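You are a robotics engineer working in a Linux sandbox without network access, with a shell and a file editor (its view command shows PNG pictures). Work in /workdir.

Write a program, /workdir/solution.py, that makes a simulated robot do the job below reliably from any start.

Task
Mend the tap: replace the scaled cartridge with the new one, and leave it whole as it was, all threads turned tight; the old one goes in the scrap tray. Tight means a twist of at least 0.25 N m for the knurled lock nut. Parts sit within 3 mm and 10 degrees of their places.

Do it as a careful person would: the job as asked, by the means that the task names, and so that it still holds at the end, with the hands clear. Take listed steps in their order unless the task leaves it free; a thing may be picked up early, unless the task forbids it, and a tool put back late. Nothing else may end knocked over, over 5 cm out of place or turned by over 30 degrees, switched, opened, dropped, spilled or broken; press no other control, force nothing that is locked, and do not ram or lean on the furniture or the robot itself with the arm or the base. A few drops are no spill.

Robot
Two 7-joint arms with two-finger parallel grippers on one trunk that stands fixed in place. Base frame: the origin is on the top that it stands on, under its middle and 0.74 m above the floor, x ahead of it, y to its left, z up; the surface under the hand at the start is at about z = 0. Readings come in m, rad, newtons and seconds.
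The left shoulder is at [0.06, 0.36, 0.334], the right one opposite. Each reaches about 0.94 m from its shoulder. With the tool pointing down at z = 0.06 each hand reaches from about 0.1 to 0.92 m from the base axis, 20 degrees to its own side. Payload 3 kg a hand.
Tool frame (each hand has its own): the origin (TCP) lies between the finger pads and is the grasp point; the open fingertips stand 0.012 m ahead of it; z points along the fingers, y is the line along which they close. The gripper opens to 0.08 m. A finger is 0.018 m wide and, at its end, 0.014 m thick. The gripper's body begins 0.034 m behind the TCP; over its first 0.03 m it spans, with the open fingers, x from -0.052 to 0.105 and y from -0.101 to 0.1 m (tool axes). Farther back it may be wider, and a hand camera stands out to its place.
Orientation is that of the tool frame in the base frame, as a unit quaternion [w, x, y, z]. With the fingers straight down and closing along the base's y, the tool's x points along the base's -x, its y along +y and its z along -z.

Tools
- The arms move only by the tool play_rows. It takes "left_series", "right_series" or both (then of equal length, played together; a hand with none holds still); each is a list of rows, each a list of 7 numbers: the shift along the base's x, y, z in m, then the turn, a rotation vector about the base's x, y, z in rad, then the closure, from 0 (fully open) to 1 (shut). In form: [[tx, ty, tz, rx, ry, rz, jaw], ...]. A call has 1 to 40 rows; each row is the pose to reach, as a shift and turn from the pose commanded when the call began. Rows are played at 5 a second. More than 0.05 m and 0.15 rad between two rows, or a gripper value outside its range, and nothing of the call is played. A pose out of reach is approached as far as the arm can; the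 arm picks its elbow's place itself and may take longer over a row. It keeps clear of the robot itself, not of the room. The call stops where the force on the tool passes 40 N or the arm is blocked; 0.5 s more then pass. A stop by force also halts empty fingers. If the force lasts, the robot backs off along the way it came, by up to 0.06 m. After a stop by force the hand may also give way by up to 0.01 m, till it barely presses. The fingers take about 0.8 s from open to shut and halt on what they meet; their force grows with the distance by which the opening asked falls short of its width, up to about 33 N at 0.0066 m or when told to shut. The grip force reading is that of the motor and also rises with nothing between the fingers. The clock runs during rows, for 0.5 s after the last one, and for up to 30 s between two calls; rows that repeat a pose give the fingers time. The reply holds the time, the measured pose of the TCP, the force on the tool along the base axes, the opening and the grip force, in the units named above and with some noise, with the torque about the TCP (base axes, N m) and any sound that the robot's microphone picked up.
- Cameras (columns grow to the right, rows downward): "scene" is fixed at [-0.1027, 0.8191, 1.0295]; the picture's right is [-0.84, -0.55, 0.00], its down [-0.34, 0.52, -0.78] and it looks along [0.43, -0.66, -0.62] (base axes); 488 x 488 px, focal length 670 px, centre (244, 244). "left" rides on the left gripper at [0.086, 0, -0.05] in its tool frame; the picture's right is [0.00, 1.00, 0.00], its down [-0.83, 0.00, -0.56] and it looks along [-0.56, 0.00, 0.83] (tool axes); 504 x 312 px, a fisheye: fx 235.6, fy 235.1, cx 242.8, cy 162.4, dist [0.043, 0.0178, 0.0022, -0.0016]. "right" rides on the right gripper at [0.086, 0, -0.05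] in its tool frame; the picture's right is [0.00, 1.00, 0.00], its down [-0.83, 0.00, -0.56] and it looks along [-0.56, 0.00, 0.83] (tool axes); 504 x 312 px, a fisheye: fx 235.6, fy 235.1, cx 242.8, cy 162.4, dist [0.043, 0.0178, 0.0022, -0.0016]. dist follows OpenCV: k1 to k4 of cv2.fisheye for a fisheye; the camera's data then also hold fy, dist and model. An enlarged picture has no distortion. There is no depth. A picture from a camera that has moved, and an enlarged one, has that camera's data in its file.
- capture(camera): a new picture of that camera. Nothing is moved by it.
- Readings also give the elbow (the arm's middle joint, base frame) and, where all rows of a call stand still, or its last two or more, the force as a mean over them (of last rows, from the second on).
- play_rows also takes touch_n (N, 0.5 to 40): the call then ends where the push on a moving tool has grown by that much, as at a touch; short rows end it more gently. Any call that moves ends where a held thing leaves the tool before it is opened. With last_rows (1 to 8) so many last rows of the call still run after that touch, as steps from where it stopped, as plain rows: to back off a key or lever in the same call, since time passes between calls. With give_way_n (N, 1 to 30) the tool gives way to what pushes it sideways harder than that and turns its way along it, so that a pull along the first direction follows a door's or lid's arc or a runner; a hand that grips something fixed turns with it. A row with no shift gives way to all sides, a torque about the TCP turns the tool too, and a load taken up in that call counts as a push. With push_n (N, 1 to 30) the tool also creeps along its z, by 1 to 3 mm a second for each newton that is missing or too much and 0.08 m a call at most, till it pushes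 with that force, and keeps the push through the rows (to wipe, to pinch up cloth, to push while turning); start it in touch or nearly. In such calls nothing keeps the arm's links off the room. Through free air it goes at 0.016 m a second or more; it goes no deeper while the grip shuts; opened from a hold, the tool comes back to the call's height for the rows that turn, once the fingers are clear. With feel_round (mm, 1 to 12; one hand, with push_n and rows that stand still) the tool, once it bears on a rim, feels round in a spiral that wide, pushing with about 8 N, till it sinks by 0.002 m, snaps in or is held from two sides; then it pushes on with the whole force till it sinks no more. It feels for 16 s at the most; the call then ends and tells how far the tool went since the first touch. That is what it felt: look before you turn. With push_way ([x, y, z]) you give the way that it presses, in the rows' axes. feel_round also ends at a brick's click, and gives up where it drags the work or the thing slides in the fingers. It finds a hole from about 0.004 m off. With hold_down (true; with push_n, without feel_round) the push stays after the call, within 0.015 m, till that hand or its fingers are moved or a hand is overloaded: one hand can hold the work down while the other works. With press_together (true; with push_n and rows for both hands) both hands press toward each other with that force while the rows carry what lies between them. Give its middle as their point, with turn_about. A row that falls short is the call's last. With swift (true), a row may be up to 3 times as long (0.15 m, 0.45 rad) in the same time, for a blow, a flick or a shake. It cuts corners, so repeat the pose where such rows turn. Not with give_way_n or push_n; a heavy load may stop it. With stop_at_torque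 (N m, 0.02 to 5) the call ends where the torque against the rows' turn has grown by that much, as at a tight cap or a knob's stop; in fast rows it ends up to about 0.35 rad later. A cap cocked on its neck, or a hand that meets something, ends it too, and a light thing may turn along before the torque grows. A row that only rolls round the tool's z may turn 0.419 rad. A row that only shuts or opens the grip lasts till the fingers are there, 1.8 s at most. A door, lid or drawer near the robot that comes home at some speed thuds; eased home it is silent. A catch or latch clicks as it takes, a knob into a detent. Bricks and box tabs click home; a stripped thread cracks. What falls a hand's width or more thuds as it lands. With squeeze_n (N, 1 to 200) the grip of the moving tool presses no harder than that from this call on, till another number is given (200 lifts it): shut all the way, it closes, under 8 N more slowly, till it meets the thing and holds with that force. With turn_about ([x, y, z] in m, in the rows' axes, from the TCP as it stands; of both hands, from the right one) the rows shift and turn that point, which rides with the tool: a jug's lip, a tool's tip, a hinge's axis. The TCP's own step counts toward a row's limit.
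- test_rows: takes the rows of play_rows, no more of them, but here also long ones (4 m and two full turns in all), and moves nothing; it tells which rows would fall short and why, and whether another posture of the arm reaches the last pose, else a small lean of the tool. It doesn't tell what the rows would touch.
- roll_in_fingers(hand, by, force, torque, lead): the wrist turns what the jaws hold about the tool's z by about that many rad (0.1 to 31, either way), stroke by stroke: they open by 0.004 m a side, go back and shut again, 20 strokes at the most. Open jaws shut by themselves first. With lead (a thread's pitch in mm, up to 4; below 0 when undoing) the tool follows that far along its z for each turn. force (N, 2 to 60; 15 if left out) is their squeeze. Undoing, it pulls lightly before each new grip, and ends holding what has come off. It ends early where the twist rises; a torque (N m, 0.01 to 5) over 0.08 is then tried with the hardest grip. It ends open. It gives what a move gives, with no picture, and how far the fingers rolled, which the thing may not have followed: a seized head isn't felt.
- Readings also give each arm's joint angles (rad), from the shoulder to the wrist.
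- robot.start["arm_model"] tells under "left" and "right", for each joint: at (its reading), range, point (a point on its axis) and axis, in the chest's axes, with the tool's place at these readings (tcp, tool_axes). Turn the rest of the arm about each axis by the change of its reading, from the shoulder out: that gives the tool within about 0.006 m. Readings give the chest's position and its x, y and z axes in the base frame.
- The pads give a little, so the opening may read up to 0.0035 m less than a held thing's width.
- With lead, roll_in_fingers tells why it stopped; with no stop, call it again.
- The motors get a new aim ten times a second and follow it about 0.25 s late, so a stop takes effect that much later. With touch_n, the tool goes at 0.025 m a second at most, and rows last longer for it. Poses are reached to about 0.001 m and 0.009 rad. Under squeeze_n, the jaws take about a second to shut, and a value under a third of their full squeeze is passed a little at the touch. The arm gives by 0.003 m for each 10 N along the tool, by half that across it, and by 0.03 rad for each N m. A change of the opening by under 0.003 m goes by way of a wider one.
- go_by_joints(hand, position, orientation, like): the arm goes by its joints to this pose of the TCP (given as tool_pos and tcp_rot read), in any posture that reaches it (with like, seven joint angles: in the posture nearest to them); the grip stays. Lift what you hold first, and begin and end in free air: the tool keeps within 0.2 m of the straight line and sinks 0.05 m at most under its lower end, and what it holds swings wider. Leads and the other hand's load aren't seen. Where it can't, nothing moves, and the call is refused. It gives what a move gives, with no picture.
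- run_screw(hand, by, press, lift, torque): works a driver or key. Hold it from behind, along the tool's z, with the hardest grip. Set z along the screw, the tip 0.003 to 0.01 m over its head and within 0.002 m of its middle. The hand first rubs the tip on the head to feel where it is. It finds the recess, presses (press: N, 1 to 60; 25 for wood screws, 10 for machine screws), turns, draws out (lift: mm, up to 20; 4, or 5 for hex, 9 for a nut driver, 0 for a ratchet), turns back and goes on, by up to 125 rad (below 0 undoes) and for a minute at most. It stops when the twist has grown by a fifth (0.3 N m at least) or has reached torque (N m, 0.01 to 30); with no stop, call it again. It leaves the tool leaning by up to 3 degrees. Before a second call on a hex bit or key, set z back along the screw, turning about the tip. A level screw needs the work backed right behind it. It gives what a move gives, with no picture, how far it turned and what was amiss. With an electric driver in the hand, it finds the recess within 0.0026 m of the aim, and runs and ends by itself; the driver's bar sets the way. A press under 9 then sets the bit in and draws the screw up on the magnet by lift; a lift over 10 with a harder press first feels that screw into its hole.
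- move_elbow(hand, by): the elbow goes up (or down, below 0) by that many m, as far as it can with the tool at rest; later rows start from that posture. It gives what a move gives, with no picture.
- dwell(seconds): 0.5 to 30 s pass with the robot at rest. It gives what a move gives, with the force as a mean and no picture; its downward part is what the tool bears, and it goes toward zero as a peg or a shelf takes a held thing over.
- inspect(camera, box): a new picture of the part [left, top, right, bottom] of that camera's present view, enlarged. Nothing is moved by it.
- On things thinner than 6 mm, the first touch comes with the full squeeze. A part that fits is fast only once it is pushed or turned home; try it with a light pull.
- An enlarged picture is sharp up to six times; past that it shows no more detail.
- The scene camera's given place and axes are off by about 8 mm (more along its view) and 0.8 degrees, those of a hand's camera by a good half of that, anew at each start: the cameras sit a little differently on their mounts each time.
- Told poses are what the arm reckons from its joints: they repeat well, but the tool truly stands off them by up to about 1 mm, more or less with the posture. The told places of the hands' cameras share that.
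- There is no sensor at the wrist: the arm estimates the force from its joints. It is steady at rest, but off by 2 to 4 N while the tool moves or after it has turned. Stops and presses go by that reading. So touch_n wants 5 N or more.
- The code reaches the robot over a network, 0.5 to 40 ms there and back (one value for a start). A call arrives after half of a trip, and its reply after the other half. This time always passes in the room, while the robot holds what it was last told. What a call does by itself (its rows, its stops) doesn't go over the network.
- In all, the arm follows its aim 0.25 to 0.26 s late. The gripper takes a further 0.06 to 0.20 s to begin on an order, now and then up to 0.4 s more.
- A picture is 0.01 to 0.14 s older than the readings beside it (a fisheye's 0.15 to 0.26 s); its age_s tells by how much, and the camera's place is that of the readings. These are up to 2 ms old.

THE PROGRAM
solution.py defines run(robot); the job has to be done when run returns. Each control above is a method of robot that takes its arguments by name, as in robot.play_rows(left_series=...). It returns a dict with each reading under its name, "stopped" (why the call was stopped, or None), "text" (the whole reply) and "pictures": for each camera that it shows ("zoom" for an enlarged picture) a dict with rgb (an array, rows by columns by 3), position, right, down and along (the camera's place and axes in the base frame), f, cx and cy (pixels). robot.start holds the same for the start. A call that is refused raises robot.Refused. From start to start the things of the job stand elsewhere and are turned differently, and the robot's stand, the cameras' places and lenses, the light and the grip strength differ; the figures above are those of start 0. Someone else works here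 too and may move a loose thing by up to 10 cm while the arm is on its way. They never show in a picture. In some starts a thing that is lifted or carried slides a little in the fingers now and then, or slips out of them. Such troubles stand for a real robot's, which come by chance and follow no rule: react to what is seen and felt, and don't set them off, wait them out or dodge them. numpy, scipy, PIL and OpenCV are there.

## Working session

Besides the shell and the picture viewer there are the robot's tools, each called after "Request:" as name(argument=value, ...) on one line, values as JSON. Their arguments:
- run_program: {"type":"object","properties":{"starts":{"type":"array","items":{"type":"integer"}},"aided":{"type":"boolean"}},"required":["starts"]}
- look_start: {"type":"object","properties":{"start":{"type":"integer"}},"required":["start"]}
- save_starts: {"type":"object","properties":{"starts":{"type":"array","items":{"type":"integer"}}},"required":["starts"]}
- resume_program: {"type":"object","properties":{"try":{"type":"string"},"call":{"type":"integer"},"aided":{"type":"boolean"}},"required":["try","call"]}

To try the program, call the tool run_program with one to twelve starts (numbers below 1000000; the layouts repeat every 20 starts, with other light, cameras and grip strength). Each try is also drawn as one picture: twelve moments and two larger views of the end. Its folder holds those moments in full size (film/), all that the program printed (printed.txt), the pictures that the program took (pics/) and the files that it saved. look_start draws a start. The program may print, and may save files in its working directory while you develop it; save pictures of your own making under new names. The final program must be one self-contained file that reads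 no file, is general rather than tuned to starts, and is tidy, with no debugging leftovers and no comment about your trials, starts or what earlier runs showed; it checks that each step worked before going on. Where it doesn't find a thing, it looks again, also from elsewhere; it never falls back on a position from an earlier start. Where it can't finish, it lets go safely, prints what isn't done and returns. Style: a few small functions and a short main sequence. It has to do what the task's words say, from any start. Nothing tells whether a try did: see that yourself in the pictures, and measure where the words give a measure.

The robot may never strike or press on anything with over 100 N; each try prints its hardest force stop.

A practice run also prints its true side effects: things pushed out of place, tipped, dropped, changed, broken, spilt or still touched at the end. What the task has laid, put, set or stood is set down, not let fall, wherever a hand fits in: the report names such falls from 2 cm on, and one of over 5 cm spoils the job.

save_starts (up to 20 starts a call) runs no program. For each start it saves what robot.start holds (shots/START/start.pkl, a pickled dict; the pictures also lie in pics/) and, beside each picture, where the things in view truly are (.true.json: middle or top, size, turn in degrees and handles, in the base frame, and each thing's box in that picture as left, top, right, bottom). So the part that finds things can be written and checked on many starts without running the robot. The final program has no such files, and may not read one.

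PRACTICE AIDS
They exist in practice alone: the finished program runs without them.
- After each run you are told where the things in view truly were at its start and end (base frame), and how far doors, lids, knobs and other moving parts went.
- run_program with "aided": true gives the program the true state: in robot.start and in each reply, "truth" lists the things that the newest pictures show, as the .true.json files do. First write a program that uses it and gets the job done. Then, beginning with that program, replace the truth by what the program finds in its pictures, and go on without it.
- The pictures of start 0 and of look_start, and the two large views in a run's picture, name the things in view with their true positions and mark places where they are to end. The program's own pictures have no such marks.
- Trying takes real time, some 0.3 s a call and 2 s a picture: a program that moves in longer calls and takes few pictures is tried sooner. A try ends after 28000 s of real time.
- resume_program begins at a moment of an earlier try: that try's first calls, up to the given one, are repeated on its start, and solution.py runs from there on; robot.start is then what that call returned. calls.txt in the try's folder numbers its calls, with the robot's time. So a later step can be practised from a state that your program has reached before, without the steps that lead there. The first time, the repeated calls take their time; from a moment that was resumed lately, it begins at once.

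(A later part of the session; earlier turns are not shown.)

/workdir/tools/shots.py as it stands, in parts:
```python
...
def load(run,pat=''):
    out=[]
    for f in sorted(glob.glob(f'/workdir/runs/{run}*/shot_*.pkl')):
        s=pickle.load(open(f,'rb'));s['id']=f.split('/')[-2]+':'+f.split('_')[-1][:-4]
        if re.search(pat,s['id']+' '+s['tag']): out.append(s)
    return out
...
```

View /tmp/m.png

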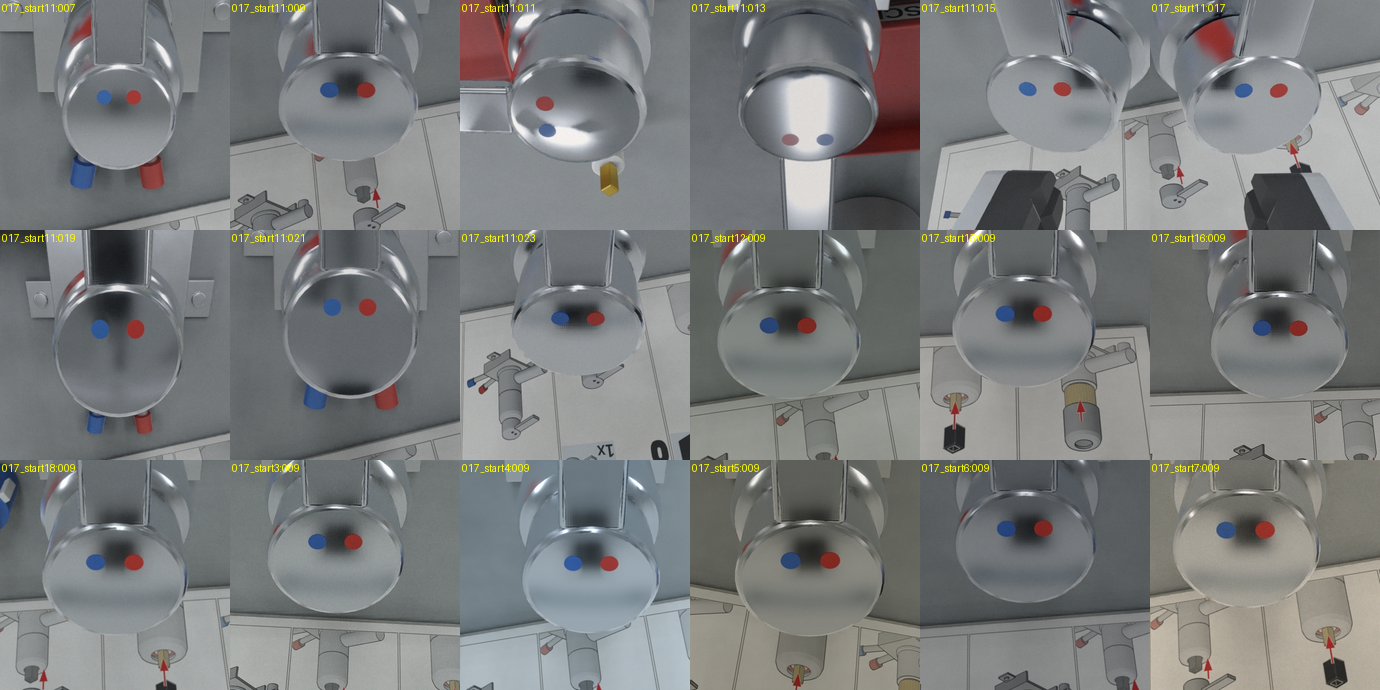

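```bash
cd /workdir && ls && cat aided.py && cat spy.py
```

```text
__pycache__
aided.py
dev.py
pics
runs
shots
solution.py
spy.py
start0
tools
import numpy as np
from scipy.spatial.transform import Rotation
DOWN = Rotation.from_quat([0, 1, 0, 0])
SHOULDER = {'left': np.array([0.06, 0.36]), 'right': np.array([0.06, -0.36])}
YAW_RANGE = {'left': np.radians([-200, 110]), 'right': np.radians([-110, 200])}
def wrap(a, period=2*np.pi): return (a + period/2) % period - period/2
def rotation(pose): return Rotation.from_euler('ZYX', pose[3:]) * DOWN
class Hand:
    def __init__(s, robot, side):
        s.robot, s.side, s.reply = robot, side, robot.start
        s.aim = np.zeros(6); s.aim = s.pose(); s.opening = 0.08
    def read(s, name): return np.array(s.reply[f'{s.side}_{name}'])
    def pose(s):
        e = (Rotation.from_quat(s.read('tcp_rot'), scalar_first=True) * DOWN.inv()).as_euler('ZYX')
        e[0] = s.aim[3] + wrap(e[0] - s.aim[3])
        return np.r_[s.read('tool_pos'), e]
    def yaw_range(s, xy):
        d = np.asarray(xy)[:2] - SHOULDER[s.side]
        return np.arctan2(d[1], d[0]) + YAW_RANGE[s.side]
    def play(s, poses, **options):
        for i in range(0, len(poses), 40):
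            part = poses[i:i+40]
            rows = [[*(p[:3]-s.aim[:3]), *(rotation(p)*rotation(s.aim).inv()).as_rotvec(), 1-s.opening/0.08] for p in part]
            s.reply = s.robot.play_rows(**{s.side+'_series': np.array(rows).tolist()}, **options)
            if s.reply['stopped']:
                m = s.pose()
                if "row's line" in s.reply['stopped']:
                    s.aim = min(part, key=lambda p: np.linalg.norm(p[:3]-m[:3])).copy(); s.aim[2] = m[2]
                else: s.aim = m
                return False
            s.aim = part[-1].copy()
        return True
    def go(s, *goals, step=0.04, turn=0.14, **options):
        poses = [s.aim]
        for g in goals:
            g = np.r_[g, poses[-1][3], 0, 0] if len(g) == 3 else np.r_[g, np.zeros(6-len(g))]
            d = g - poses[-1]
            n = int(np.ceil(max(np.linalg.norm(d[:3])/step, np.linalg.norm(d[3:])/turn, 1e-6)))
            poses += list(np.linspace(poses[-1], g, n+1)[1:])
        return s.play(poses[1:], **options)
    def grip(s, opening):
        s.opening = opening; s.play([s.aim]); return float(s.read('width'))
    def capture(s, tag):
        s.robot.tag = tag; return s.robot.capture(camera=s.side)['pictures'][s.side]
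    def zoom(s, tag, p, radius):
        s.robot.tag = tag
        q = s.pose(); R = rotation(q); v = R.inv().apply(np.array(p)-q[:3]) - [0.086, 0, -0.05]
        x, y, z = v[1], -0.8269*v[0]-0.5624*v[2], -0.5624*v[0]+0.8269*v[2]
        th = np.arctan2(np.hypot(x, y), z); td = th*(1+0.043*th**2+0.0178*th**4)
        u = 242.8+235.6*td*x/np.hypot(x, y); w = 162.4+235.1*td*y/np.hypot(x, y)
        h = int(np.clip(245*radius/np.linalg.norm(v), 42, 156)); u = int(np.clip(u, h, 504-h)); w = int(np.clip(w, h, 312-h))
        return s.robot.inspect(camera=s.side, box=[u-h, w-h, u+h, w+h])['pictures']['zoom']
# name: seat z, height, radius, grip height, grip width
PARTS = {'tap lever': (.127, .024, .02, .0145, .04), 'stem adapter': (.121, .022, .011, .019, .0145), 'dome cover': (.074, .052, .0255, .036, .051),
         'heat limit ring': (.110, .009, .0152, .0137, .030), 'knurled lock nut': (.0812, .033, .022, .031, .044), 'thrust ring': (.098, .008, .0146, .0135, .029),
         'scaled cartridge': (.066, .073, .018, .0685, .008), 'new cartridge': (.066, .073, .018, .0685, .008)}
def clearance(obs, xy, z, yaw, opening):
    d = obs[:, :2] - xy; c, s = np.cos(yaw), np.sin(yaw)
    x = -(c*d[:, 0]+s*d[:, 1]); y = np.abs(-s*d[:, 0]+c*d[:, 1]); best = 1
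    for x0, x1, w, up in [(-.01, .01, opening/2+.016, -.012), (-.012, .012, opening/2+.03, .008), (-.052, .04, .102, .034), (0, .11, .03, .034)]:
        flat = np.hypot(np.maximum(0, np.maximum(x0-x, x-x1)), np.maximum(0, y-w)) - obs[:, 2]
        best = min(best, np.maximum(flat, 2*(z+up-obs[:, 3])).min())
    return best
class Job:
    def __init__(s, robot, pics):
        s.robot = robot; s.pics = pics; T = robot.T
        s.tap = np.array(T['dome cover']['centre'][:2])
        pts = np.array([s.tap, T['new cartridge']['centre'][:2], [t for t in robot.start['truth'] if t['name']=='scrap'][0]['top'][:2]])
        side = min(SHOULDER, key=lambda k: np.abs(np.linalg.norm(pts-SHOULDER[k], axis=1)-.53).max()); print(side)
        s.h = Hand(robot, side); o = Hand(robot, 'left' if side == 'right' else 'right')
        o.go([*o.aim[:2], .42], [.33, .62*np.sign(SHOULDER[o.side][1]), .42])
        s.out = ['new cartridge']
    def where(s, n):
        t = s.robot.T[n]; yaw = np.radians(t['yaw']+90)
        off = {'tap lever': .026, 'new cartridge': .0014, 'scaled cartridge': .0014}.get(n, 0)
        return np.array(t['centre'][:2]) + off*np.array([np.cos(yaw), np.sin(yaw)]), yaw
    def shape(s, n, xy, yaw):
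        o = [[*xy, PARTS[n][2], PARTS[n][1]]]
        if n == 'tap lever': o += [[*(xy-k*np.array([np.cos(yaw), np.sin(yaw)])), .013, .024] for k in (.03, .045, .062)]
        return np.array(o)
    def obstacles(s, skip=()):
        T = s.robot.T; x, y = s.tap
        o = [[x, y, .03, .14], [x, y, .055, .03], [x+.07, y, .035, .02], *[[x-k, y, .014, .07] for k in (.04, .06, .08, .1)], [.06, .36, .13, .5], [.06, -.36, .13, .5], [-.03, 0, .06, .5]]
        for n, pts in (('scrap tray', [[a, b, .015, .03] for a in np.linspace(-.055, .055, 7) for b in np.linspace(-.04, .04, 5)]), ('leaflet', [[a, -.087+k*.55, .012, k+.03] for a in np.linspace(-.205, .205, 24) for k in (0, .03, .06, .1, .15)])):
            if n in skip: continue
            t = T.get(n); R = Rotation.from_euler('z', t['yaw'], degrees=True).as_matrix()[:2, :2]
            o += [[*(R@p[:2]+t['centre'][:2]), *p[2:]] for p in np.array(pts)]
        for n in s.out:
            if n not in skip: o += list(s.shape(n, *s.where(n)))
        return np.array(o)
    def spot(s, n):
        obs = s.obstacles(); best = (-9, None); P = PARTS[n]
        for x in np.arange(.14, .5, .02):
            for y in s.tap[1]+np.arange(-.36, .37, .02):
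                xy = np.array([x, y]); d = np.linalg.norm(xy-SHOULDER[s.h.side])
                if not .33 < d < .74: continue
                lo, hi = s.h.yaw_range(xy)
                for yaw in np.radians([-90, -45, 0, 45, 90]):
                    if not lo < yaw < hi: continue
                    sh = s.shape(n, xy, yaw)
                    gap = (np.linalg.norm(sh[:, None, :2]-obs[:, :2], axis=2)-obs[:, 2]-sh[:, 2:3]).min()
                    c = min(gap-.01, clearance(obs, xy, P[3], yaw, P[4]+.02), .025)
                    sc = 20*c-np.linalg.norm(xy-s.tap)-.02*abs(yaw)
                    if sc > best[0]: best = (sc, (xy, yaw))
        return best[1]
    def yaw_for(s, n, xy, z, cands, skip, pref=0):
        obs = s.obstacles(skip); lo, hi = s.h.yaw_range(xy)
        c = [lo+(y-lo) % (2*np.pi) for y in cands]
        return max([y for y in c if y < hi], key=lambda y: min(.02, clearance(obs, xy, z, y, PARTS[n][4]+.02))-.002*abs(wrap(y-pref)))
    def look(s, tag, n, foot):
        P = PARTS[n]
        if s.pics: s.h.zoom(tag+':'+n, np.array(foot)+[0, 0, P[1]/2], np.hypot(P[1]/2, P[2])+.012)
    def inhand(s, n):
        if s.h.read('width') < .003: raise RuntimeError('lost '+n)
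        s.look('hand', n, s.h.aim[:3]-[0, 0, PARTS[n][3]])
    def twist(s, sign, total, z):
        h = s.h; lo, hi = h.yaw_range(s.tap); a, b = (lo+.26, hi-.26)[::sign]; done = 0
        while done < total:
            h.grip(.062); h.go([*s.tap, z, h.aim[3]]); h.go([*s.tap, z, a], turn=.4); h.grip(0); M = []
            for k in range(1, 2):
                z += sign*.00135*abs(b-a)/2/np.pi
                h.go([*s.tap, z, a+(b-a)*k]); M.append((float(h.read('moment')[2]), s.robot.T['knurled lock nut']['yaw']))
            done += abs(b-a); print('  twist', M, h.read('gripper_force'))
        h.grip(.062); h.go([*s.tap, z, 0], turn=.4)
    def remove(s, n):
        h = s.h; seat, H, r, g, w = PARTS[n]
        h.go([*h.aim[:2], .2]); h.opening = min(.08, w+.02)
        h.go([*s.tap, .2, 0], [*s.tap, max(.16, seat+g+.04)]); s.look('seat', n, [*s.tap, seat])
        if not s.pics and n not in ('tap lever', 'dome cover', 'knurled lock nut', 'scaled cartridge'): h.capture('x')
        if 'nut' in n:
            h.go([*s.tap, .077+g], step=.015); s.twist(1, 3.7*2*np.pi, .077+g)
        h.go([*s.tap, seat+g], step=.015); print('remove', n, h.grip(0), h.read('gripper_force'), s.robot.n)
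        h.go([*s.tap, .15+g], step=.015); s.inhand(n)
        if 'cart' in n:
            xy = np.array(s.robot.T['scrap tray']['centre'][:2]); z = .004; yaw = s.yaw_for(n, xy, g, np.radians(np.arange(-180, 180, 30)), ['scrap tray'])
        else: (xy, yaw), z = s.spot(n), 0
        h.go([*xy, .15+g, yaw]); h.go([*xy, z+g+.02], [*xy, z+g+.008]); s.inhand(n)
        h.go([*xy, z+g-.004], touch_n=6, step=.0015); print('  set down', xy, round(np.degrees(yaw)), 'dz', round(h.pose()[2]-z-g, 4))
        h.grip(min(.08, w+.02)); s.out.append(n)
    def fit(s, n):
        h = s.h; seat, H, r, g, w = PARTS[n]
        h.go([*h.aim[:2], .2]); h.opening = min(.08, w+.02)
        for _ in range(3):
            xy, py = s.where(n)
            cands = py+np.radians([0, 180] if 'lever' in n else [0, 90, 180, 270]) if 'nut' not in n else np.radians(np.arange(-180, 180, 30))
            lo, hi = h.yaw_range(s.tap)
            cands = [c for c in cands if lo+(c-py-lo) % (2*np.pi) < hi]
            yaw = s.yaw_for(n, xy, g, cands, [n], 0 if 'nut' in n else py)
            h.go([*h.aim[:2], .2], [*xy, .2, yaw], [*xy, g+.05]); s.look('table', n, [*xy, 0]) if s.pics else h.capture('x')
            if np.linalg.norm(s.where(n)[0]-xy) < .002: break
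        h.go([*xy, g], step=.015); print('fit', n, h.grip(0), s.robot.n); s.out.remove(n)
        yaw = 0 if 'nut' in n else lo+(yaw-py-lo) % (2*np.pi)
        if n in ('stem adapter', 'tap lever'): yaw += s.where('new cartridge' if 'stem' in n else 'stem adapter')[1]
        top = .086 if 'cart' in n else .143 if 'lever' in n else .139
        h.go([*xy, top+g+.03]); h.go([*s.tap, top+g+.03, yaw]); s.inhand(n)
        if s.pics: h.zoom('target:'+n, [*s.tap, top-.01], .03)
        else: h.capture('x')
        xy = s.tap+h.aim[:2]-s.where(n)[0]
        if np.linalg.norm(xy-s.tap) < .0012: xy = s.tap
        h.go([*xy, top+g+.006], step=.01)
        h.go([*xy, seat+g-.006], touch_n=10, step=.004); print('  seated dz', round(h.pose()[2]-seat-g, 4), s.robot.T[n]['centre'], s.robot.T[n]['yaw'])
        if h.pose()[2]-seat-g > .004:
            h.play([h.aim]*5, push_n=10, feel_round=3); h.aim = h.pose(); print('  felt dz', round(h.pose()[2]-seat-g, 4))
        if 'nut' in n: s.twist(-1, 3*2*np.pi, seat+g)
        h.grip(min(.08, w+.02))
        if s.pics: h.go([*s.tap, max(.16, seat+g+.04)]); s.look('done', n, [*s.tap, seat])
    def run(s):
        h = s.h
        for y in (-.12, .2)[::1 if h.side == 'right' else -1]:
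            h.go([*h.aim[:2], .38], [.36, y, .38, 0, .6]); h.capture('survey')
        if s.pics:
            for dx, dy, z, yaw, pitch in [(0, 0, .3, 0, 0), (0, 0, .2, 0, 0), (0, 0, .2, 1.6, 0), (0, 0, .2, 3.14, 0), (0, .05, .19, 0, 0), (0, -.05, .19, 0, 0), (.06, 0, .19, 0, 0), (0, 0, .19, 0, .5), (0, 0, .165, 0, 0)]:
                h.go([*(s.tap+[dx, dy]), z, yaw*(1 if h.side == 'right' else -1), pitch]); h.zoom('calib', [*s.tap, .151], .03)
        names = list(PARTS)
        for n in names[:7]: s.remove(n)
        for n in [names[7]]+names[5::-1]: s.fit(n)
        h.go([*h.aim[:2], .3]); h.capture('end')
"""dev wrapper: logs truth changes, stores pictures with truth + readings"""
import numpy as np, pickle, os
from scipy.spatial.transform import Rotation as Rot
SKIP=('tool box','tool box lid','scrap')
class Spy:
    def __init__(s,robot,save=True):
        s.robot=robot;s.start=robot.start;s.Refused=robot.Refused;s.n=0;s.T={};s.read=robot.start;s.tag='';s.rel={};s.save=save;s.shots=[];s.rest={}
        s.note(robot.start,'start')
    def note(s,r,name):
        if 'left_tool_pos' in r: s.read=r
        ex=[l for l in r['text'].split('\n') if not l.startswith(('left','right','chest','time_s','stops so','taken')) and 'f, cx' not in l and 'as much as was asked' not in l]
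        if ex and not os.environ.get('Q'): print('   !!',s.n,ex)
        for t in r.get('truth') or []:
            n=t['name']
            if (n=='thrust ring' and 0.04<max(s.read['left_width']*(s.read['left_gripper_force']>8),s.read['right_width']*(s.read['right_gripper_force']>8))) or n in SKIP or 'centre' not in t or 'yaw' not in t: continue
            s.T[n]=t;c=np.array(t['centre'])
            held=None
            for d in('left','right'):
                p=np.array(s.read[d+'_tool_pos'])
                if s.read[d+'_gripper_force']>8 and s.read[d+'_width']>0.003 and np.linalg.norm(p-c)<0.06: held=d
            old=s.rest.get(n);s.rest.setdefault(n,t)
            moved=old is not None and (np.abs(c-old['centre']).max()>0.0025 or abs((t['yaw']-old['yaw']+180)%360-180)>6 or abs(t['tilt']-old['tilt'])>3)
            if held:
                R=Rot.from_quat(s.read[held+'_tcp_rot'],scalar_first=True);yaw=(R*Rot.from_quat([0,1,0,0]).inv()).as_euler('ZYX',degrees=True)[0]
                rel=np.r_[R.inv().apply(c-s.read[held+'_tool_pos'])*1000,(t['yaw']+90-yaw+180)%360-180,t['tilt']]
                if n in s.rel and moved:
                    d=rel-s.rel[n];d[3]=(d[3]+180)%360-180
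                    if np.abs(d[:3]).max()>1.6 or (abs(d[3])>2.5 and 'nut' not in n) or abs(d[4])>1.5: print('   ~~',s.n,s.read['time_s'],n,'in hand',s.rel[n].round(1),'->',rel.round(1),'at',t['centre']);s.rel[n]=rel
                elif n not in s.rel or not s.T[n].get('m'): s.rel[n]=rel
            else:
                was=s.rel.pop(n,None)
                if moved: print('   **',s.n,s.read['time_s'],n,'LOST' if was is not None else 'MOVED',old['centre'],old['yaw'],'->',t['centre'],t['yaw'],'tilt',t['tilt'])
            if moved: s.rest[n]=t
        if s.save and name!='start':
            for k,p in r.get('pictures',{}).items():
                pickle.dump(dict(pic=p,tag=s.tag,truth=dict(s.T),read={a:b for a,b in s.read.items() if a not in('pictures','truth','text','arm_model')}),open('shot_%03d.pkl'%s.n,'wb'))
    def __getattr__(s,name):
        def f(**k):
            r=getattr(s.robot,name)(**k);s.n+=1;s.note(r,name);return r
        return f
np.set_printoptions(suppress=True,linewidth=200)

def logged(fn,robot,save=True):
    import contextlib,traceback
    with open('log.txt','w',buffering=1) as f, contextlib.redirect_stdout(f):
        spy=Spy(robot,save)
        try: fn(spy)
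        except Exception: traceback.print_exc(file=f)
        print('FINAL',{n:(t['centre'],t['yaw'],t['tilt']) for n,t in spy.T.items()})
```

```bash
cd /workdir && cat tools/cal0.py && cat tools/shots.py && cat tools/mont.py && cat dev.py && ls runs
```

```text
import sys;sys.path.insert(0,'/workdir/tools')
from shots import *
import cv2
from scipy.spatial.transform import Rotation as Rot
from scipy.optimize import least_squares
np.set_printoptions(suppress=True,linewidth=200,precision=2)
def blobs(m):
    n,l,st,c=cv2.connectedComponentsWithStats(m.astype(np.uint8));return [(c[i],st[i,4]) for i in range(1,n) if st[i,4]>30]
def dots(p,guess):
    im=cv2.GaussianBlur(p['rgb'],(0,0),1).astype(float);r,g,b=im.transpose(2,0,1)
    A=np.array([p['right'],p['down'],p['along']]);out=[]
    for ch,gs in(((r-(g+b)/2),guess[0]),((b-r),guess[1])):
        v=A@(gs-p['position']);u=np.array([p['cx'],p['cy']])+p['f']*v[:2]/v[2]
        c,a=min(blobs(ch>45),key=lambda t:np.linalg.norm(t[0]-u));out.append(c)
    return np.array(out)
for run in sorted(glob.glob('/workdir/runs/017*'))+['/workdir/runs/013_start0','/workdir/runs/012_start0']:
    name=run.split('/')[-1];S=[s for s in load(name,'calib') if s['id'].startswith(name+':')]
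    tap=np.array([*S[0]['truth']['dome cover']['centre'][:2],0]);G=tap+np.array([[-.007,.0055,.151],[-.007,-.0055,.151]])
    U=[dots(s['pic'],G) for s in S]
    def res(x):
        o=[]
        for s,u in zip(S,U):
            p=s['pic'];A=np.array([p['right'],p['down'],p['along']])
            v=Rot.from_rotvec(x[3:6]).apply((x[6:].reshape(2,3)-p['position'])@A.T-x[:3])
            o.append((np.array([p['cx'],p['cy']])+p['f']*v[:,:2]/v[:,2:]-u-.5)/p['f']*v[:,2:]*1000)
        return np.ravel(o)
    f=least_squares(res,np.r_[np.zeros(6),G.ravel()],x_scale=.001)
    D=f.x[6:].reshape(2,3)-tap
    print(name,open(run+('/log.txt' if '017' in run else '/printed.txt')).readline()[:4],'t',f.x[:3]*1000,'r',np.degrees(f.x[3:6]),'mid',D.mean(0)*1000,'d',(D[0]-D[1])*1000,'rms/view',np.sqrt((f.fun.reshape(-1,4)**2).mean(1)))
print([(s['pic']['along'],s['pic']['f']) for s in S[4:6]])
import pickle,glob,sys,re
import numpy as np
from PIL import Image, ImageDraw
def load(run,pat=''):
    out=[]
    for f in sorted(glob.glob(f'/workdir/runs/{run}*/shot_*.pkl')):
        s=pickle.load(open(f,'rb'));s['id']=f.split('/')[-2]+':'+f.split('_')[-1][:-4]
        if re.search(pat,s['id']+' '+s['tag']): out.append(s)
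    return out
def sheet(ims,labels,out='/tmp/m.png',cols=5,size=330):
    hs=[int(size*im.shape[0]/im.shape[1]) for im in ims];H=min(max(hs),size)
    M=Image.new('RGB',(size*min(cols,len(ims)),H*((len(ims)+cols-1)//cols)));d=ImageDraw.Draw(M)
    for i,(im,l) in enumerate(zip(ims,labels)):
        k=size/max(im.shape[:2])
        M.paste(Image.fromarray(im).resize((int(im.shape[1]*k),int(im.shape[0]*k)),Image.LANCZOS),((i%cols)*size,(i//cols)*H));d.text(((i%cols)*size+2,(i//cols)*H+2),l,fill=(255,255,0))
    M.save(out)
if __name__=='__main__':
    S=load(sys.argv[1],sys.argv[2]);print(len(S))
    sheet([s['pic']['rgb'] for s in S],[s['id']+' '+s['tag'] for s in S],cols=int(sys.argv[3]),size=int(sys.argv[4]))
import sys
from PIL import Image, ImageDraw
def mont(files,out,cols=4,scale=1.0):
    ims=[Image.open(f).convert('RGB') for f in files]
    ims=[im.resize((int(im.width*scale),int(im.height*scale)),Image.LANCZOS) for im in ims]
    w=max(i.width for i in ims);h=max(i.height for i in ims)
    rows=(len(ims)+cols-1)//cols
    M=Image.new('RGB',(w*min(cols,len(ims)),h*rows))
    d=ImageDraw.Draw(M)
    for i,im in enumerate(ims):
        M.paste(im,((i%cols)*w,(i//cols)*h)); d.text(((i%cols)*w+2,(i//cols)*h+2),'/'.join(files[i].split('/')[-3:]).replace('/pics',''),fill=(255,255,0))
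    M.save(out)
if __name__=='__main__':
    mont(sys.argv[4:],sys.argv[1],int(sys.argv[2]),float(sys.argv[3]))
import numpy as np, pickle, os
from scipy.spatial.transform import Rotation as Rot
DOWN=Rot.from_quat([0,1,0,0])
def down(yaw=0,pitch=0): return Rot.from_euler('z',yaw,degrees=True)*DOWN*Rot.from_euler('y',pitch,degrees=True)
class Arm:
    def __init__(s,robot,side):
        s.robot=robot;s.side=side;s.r=robot.start;s.jaw=float(np.clip(1-s.width/0.08,0,1))
        if s.r[side+'_gripper_force']>5: s.jaw=1.0
    @property
    def pos(s): return np.array(s.r[s.side+'_tool_pos'])
    @property
    def rot(s): return Rot.from_quat(s.r[s.side+'_tcp_rot'],scalar_first=True)
    @property
    def width(s): return s.r[s.side+'_width']
    def show(s,tag=''):
        r=s.r;d=s.side
        print(tag,'t',r['time_s'],'pos',r[d+'_tool_pos'],'rot',np.round((s.rot*DOWN.inv()).as_euler('xyz',degrees=True),2),'F',r[d+'_wrist_force'],'M',r[d+'_moment'],'w',r[d+'_width'],'g',r[d+'_gripper_force'],'stop',(r['stopped'] or '')[:90])
    def rows(s,rows,**k):
        s.r=s.robot.play_rows(**{s.side+'_series':[[float(x) for x in r] for r in rows]},**k);return s.r
    def by(s,d=(0,0,0),rv=(0,0,0),step=0.04,astep=0.14,hold=0,**k):
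        d=np.array(d,float);rv=np.array(rv,float)
        n=int(max(1,np.ceil(np.linalg.norm(d)/step),np.ceil(np.linalg.norm(rv)/astep)))
        rows=[[*(d*i/n),*(rv*i/n),s.jaw] for i in range(1,n+1)]
        return s.rows(rows+rows[-1:]*hold,**k)
    def to(s,p,R=None,**k):
        rv=(R*s.rot.inv()).as_rotvec() if R is not None else np.zeros(3)
        return s.by(np.array(p)-s.pos,rv,**k)
    def grip(s,w,**k):
        s.jaw=float(np.clip(1-w/0.08,0,1));return s.rows([[0]*6+[s.jaw]],**k)
    def cap(s): return s.robot.capture(camera=s.side)
    def zoom(s,p,half=40):
        R=s.rot;c=s.pos+R.apply([0.086,0,-0.05]);v=R.inv().apply(np.array(p)-c)
        x,y,z=v[1],-0.8269*v[0]-0.5624*v[2],-0.5624*v[0]+0.8269*v[2]
        th=np.arctan2(np.hypot(x,y),z);td=th*(1+0.043*th**2+0.0178*th**4)
        u=242.8+235.6*td*x/np.hypot(x,y);w=162.4+235.1*td*y/np.hypot(x,y)
        return s.robot.inspect(camera=s.side,box=[int(max(0,u-half)),int(max(0,w-half)),int(min(504,u+half)),int(min(312,w+half))])
def szoom(robot,cam,p,half=40):
    v=np.array(p)-cam['position'];z=v@cam['along']
    u=cam['cx']+cam['f']*(v@cam['right'])/z;w=cam['cy']+cam['f']*(v@cam['down'])/z
    return robot.inspect(camera='scene',box=[int(u-half),int(w-half),int(u+half),int(w+half)])
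def truth(r,only='',skip=('leaflet','tool box','tool box lid','scrap','scrap tray')):
    T=r.get('truth')
    if isinstance(T,dict): T=T.get('things',T)
    for t in T or []:
        if t['name'] not in skip and any(o in t['name'] for o in only.split('|')): print('   T',t['name'],t['centre'],t['size'],t['yaw'],t['tilt'],t['foot_top_z'])
def extra(r): print([l for l in r['text'].split('\n') if not l.startswith(('left_','chest','right_','time_s','stops so','right joints'))])
np.set_printoptions(suppress=True,linewidth=200)
002_start1
003_start1
004_start1
005_start1
006_start1
007_start1
008_start1
009_start1
010_start1
011_start1
012_start0
013_start0
013_start2
013_start3
013_start4
013_start5
013_start6
014_start0
015_start0
016_start0
017_start11
017_start12
017_start15
017_start16
017_start18
017_start3
017_start4
017_start5
017_start6
017_start7
```

```bash
cd /workdir && python tools/shots.py 017_start18 'calib|seat' 5 330
```

```text
16
```

View /tmp/m.png

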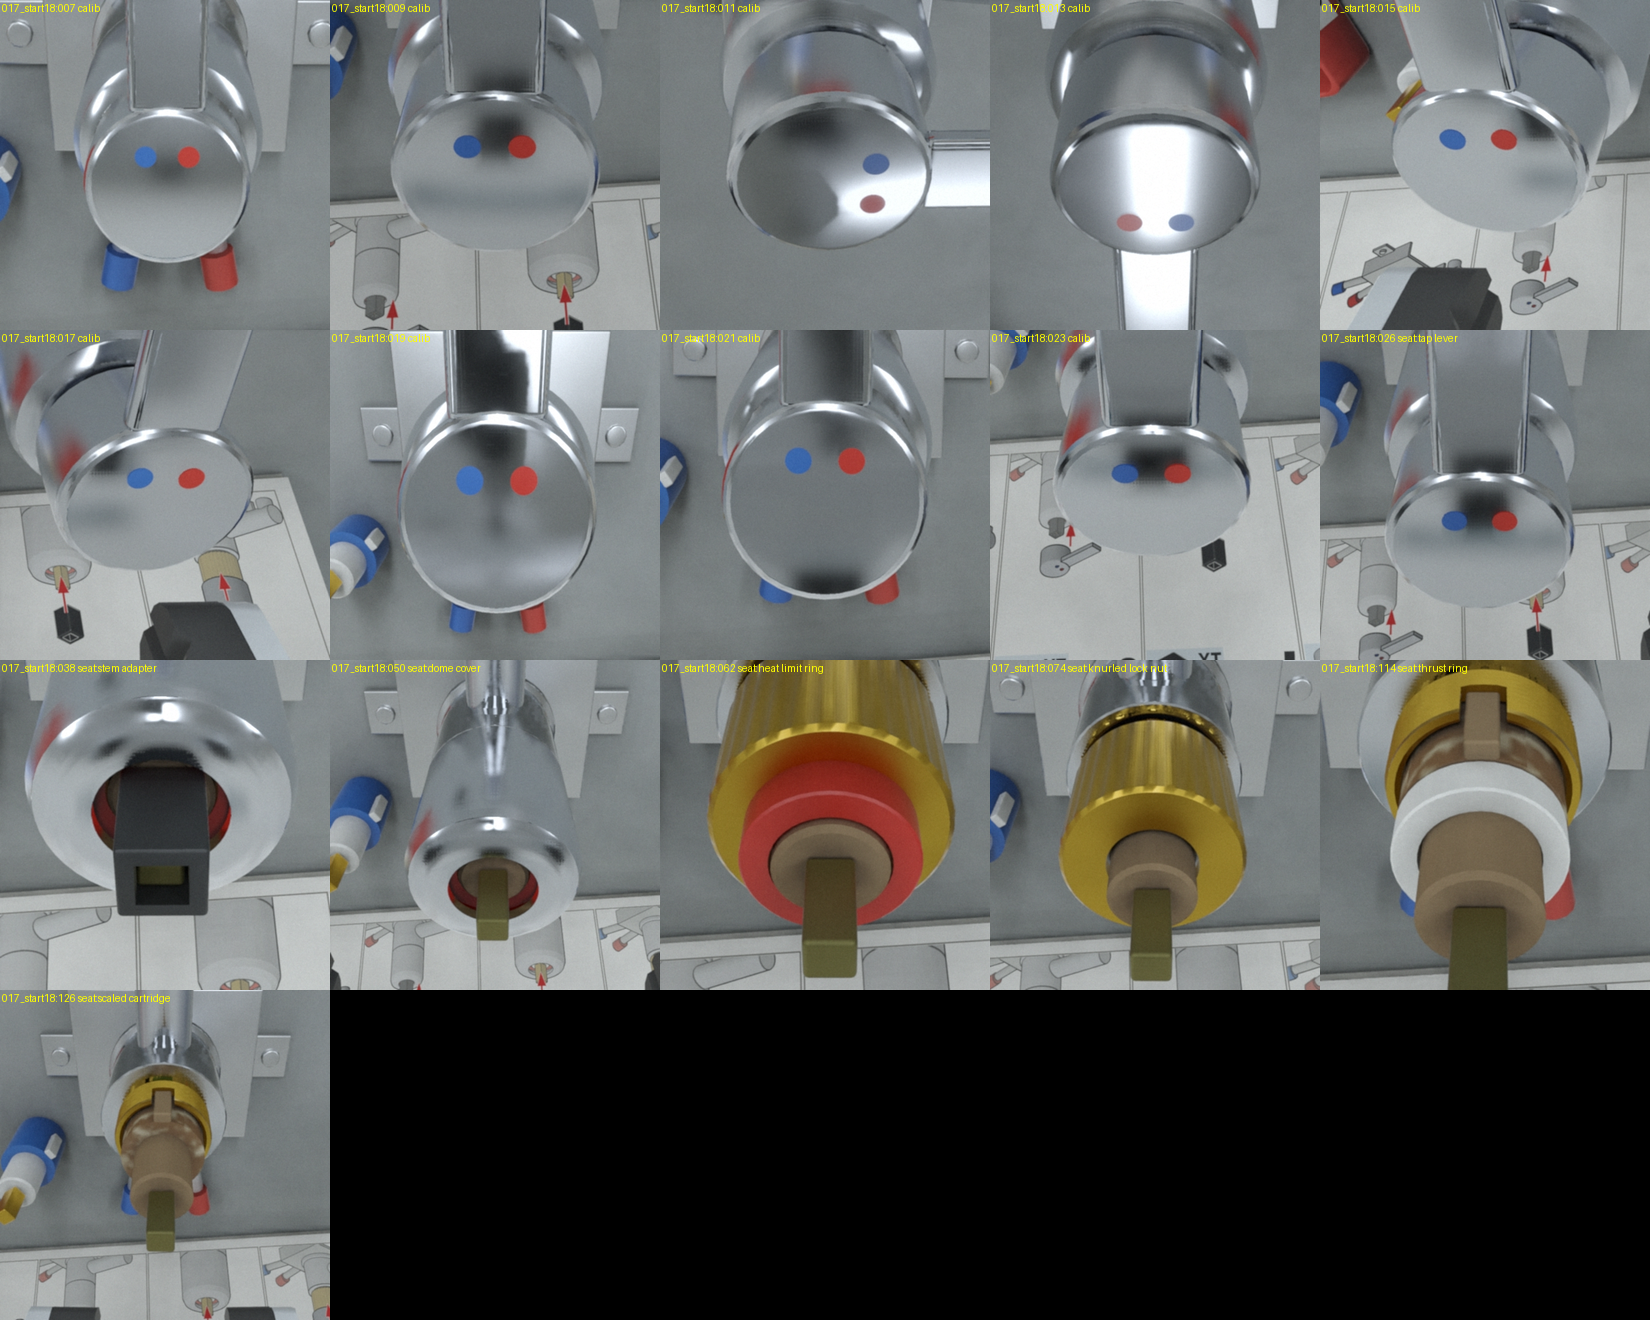

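```bash
cd /workdir && cat > tools/cal0.py <<'EOF'
import sys;sys.path.insert(0,'/workdir/tools')
from shots import *
import cv2
from scipy.spatial.transform import Rotation as Rot
from scipy.optimize import least_squares
from scipy import ndimage as ndi
np.set_printoptions(suppress=True,linewidth=220,precision=2)
def dots(p,guess):
    im=p['rgb'].astype(np.float32);c=im[...,0]-im[...,2]
    A=np.array([p['right'],p['down'],p['along']]);v=(guess-p['position'])@A.T;u=p['f']*v[:,:2]/v[:,2:];rad=p['f']*.00275/v[0,2]
    d=(u[0]-u[1])/2
    D=cv2.GaussianBlur(c,(0,0),rad*.5)-cv2.GaussianBlur(c,(0,0),rad*1.2)
    sc=np.minimum(ndi.shift(D,-d[::-1],order=0),-ndi.shift(D,d[::-1],order=0))
    m=np.array(np.unravel_index(sc.argmax(),sc.shape))[::-1];out=[];c=cv2.GaussianBlur(c,(0,0),1)
    Y,X=np.indices(c.shape)
    for sg in(1,-1):
        q=m+sg*d
        for _ in range(2):
            r=np.hypot(X-q[0],Y-q[1])/rad
            hi=np.median(sg*c[r<.4]);lo=np.median(sg*c[(r>1.3)&(r<1.7)])
            w=np.clip(((sg*c-lo)/(hi-lo)-.3)/.4,0,1)*(r<1.6);q=np.array([(w*X).sum(),(w*Y).sum()])/w.sum()
        out.append(q)
    return np.array(out),sc.max()
if __name__=='__main__':
  ALL={}
  for run in sorted(glob.glob('/workdir/runs/017*'))+['/workdir/runs/013_start0']:
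    name=run.split('/')[-1];S=[s for s in load(name,'calib') if s['id'].startswith(name+':')]
    tap=np.array([*S[0]['truth']['dome cover']['centre'][:2],0]);G=tap+np.array([[-.007,.0055,.151],[-.007,-.0055,.151]])
    U,sc=zip(*[dots(s['pic'],G) for s in S])
    def res(x,idx):
        o=[]
        for i in idx:
            s,u=S[i],U[i]
            p=s['pic'];A=np.array([p['right'],p['down'],p['along']])
            v=Rot.from_rotvec(x[3:6]).apply((x[6:12].reshape(2,3)-p['position'])@A.T-x[:3])
            o.append((np.array([p['cx'],p['cy']])+p['f']*v[:,:2]/v[:,2:]-u-.5)/p['f']*v[:,2:]*1000)
        return np.ravel(o)
    f=least_squares(res,np.r_[np.zeros(6),G.ravel()],x_scale=.001,args=(range(len(S)),))
    D=f.x[6:12].reshape(2,3)-tap
    print(name,open(run+('/log.txt' if '017' in run else '/printed.txt')).readline()[:4],'t',f.x[:3]*1000,'r',np.degrees(f.x[3:6]),'mid',D.mean(0)*1000,'d',(D[0]-D[1])*1000,'rms/view',np.sqrt((f.fun.reshape(-1,4)**2).mean(1)),int(min(sc)),S[0]['truth']['tap lever']['yaw'],S[0]['truth']['tap lever']['tilt'])
EOF
python tools/cal0.py
```

```text
017_start11 left t [-0.49 -0.27 -0.53] r [0.25 0.25 0.12] mid [ -9.44   0.59 155.84] d [ 0.08  9.88 -0.13] rms/view [0.06 0.19 0.09 0.24 0.15 0.26 0.27 0.11 0.2 ] 14 -90.0 3
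017_start12 left t [ 2.12  0.67 -0.13] r [-0.61 -0.75  0.27] mid [ -7.96  -0.8  155.37] d [-0.05 10.05  0.01] rms/view [0.05 0.66 0.36 0.24 0.28 0.05 0.13 0.02 0.45] 14 -90.0 3
017_start15 left t [ 1.95  4.69 -0.5 ] r [-0.38 -0.56  0.15] mid [ -9.59   0.11 156.65] d [ 0.04 10.03 -0.  ] rms/view [0.06 0.49 0.2  0.18 0.24 0.54 0.39 0.52 0.34] 19 -90.0 3
017_start16 righ t [-4.42  0.   -5.11] r [-0.92 -0.72  1.13] mid [ -8.39  -0.63 154.13] d [-0.13 10.15 -0.03] rms/view [0.5  0.53 0.05 0.05 0.59 1.19 0.17 0.34 1.15] 24 -90.0 3
017_start18 righ t [ 0.13 -0.29  3.71] r [-1.    0.    0.67] mid [ -8.09  -0.61 154.54] d [-0.08 10.06 -0.03] rms/view [0.11 0.24 0.28 0.2  0.48 0.19 0.44 0.4  0.37] 20 -90.0 3
017_start3 left t [ 2.7   2.25 -5.32] r [-0.09 -0.08  0.46] mid [ -8.47  -0.79 155.42] d [ 0.   10.03 -0.05] rms/view [0.03 0.11 0.12 0.11 0.14 0.53 0.25 0.54 0.25] 15 -90.0 3
017_start4 righ t [-6.88 -3.81 -4.97] r [-0.48 -1.19  1.3 ] mid [ -9.28  -0.35 154.55] d [-0.29 10.16  0.12] rms/view [0.31 1.23 0.18 0.15 0.61 0.48 0.46 0.07 0.88] 16 -90.0 3
017_start5 left t [-2.02 -2.48  5.99] r [0.03 0.05 0.53] mid [ -9.61  -1.21 153.73] d [-0.12 10.15 -0.06] rms/view [0.29 0.71 0.15 0.13 0.2  0.45 0.12 0.37 0.71] 16 -90.0 3
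017_start6 righ t [2.58 5.14 0.72] r [ 0.07 -0.06  0.19] mid [ -9.41  -0.17 152.39] d [-0.11 10.11 -0.06] rms/view [0.13 0.16 0.25 0.17 0.39 0.6  0.35 0.12 0.9 ] 18 -90.0 3
017_start7 left t [2.83 6.14 2.89] r [-0.03 -0.79 -0.09] mid [ -9.89  -0.72 155.17] d [-0.02 10.16  0.01] rms/view [0.19 0.24 0.15 0.14 0.51 0.46 0.26 0.03 0.35] 12 -90.0 3
013_start0 left t [-2.9  -3.74 -3.48] r [ 0.87 -1.53  1.76] mid [-10.09  -1.31 157.39] d [-0.4  10.45 -0.03] rms/view [0.93 0.81 0.21 0.2  1.28 1.43 0.85 0.26 0.51] 16 -90.0 3
```

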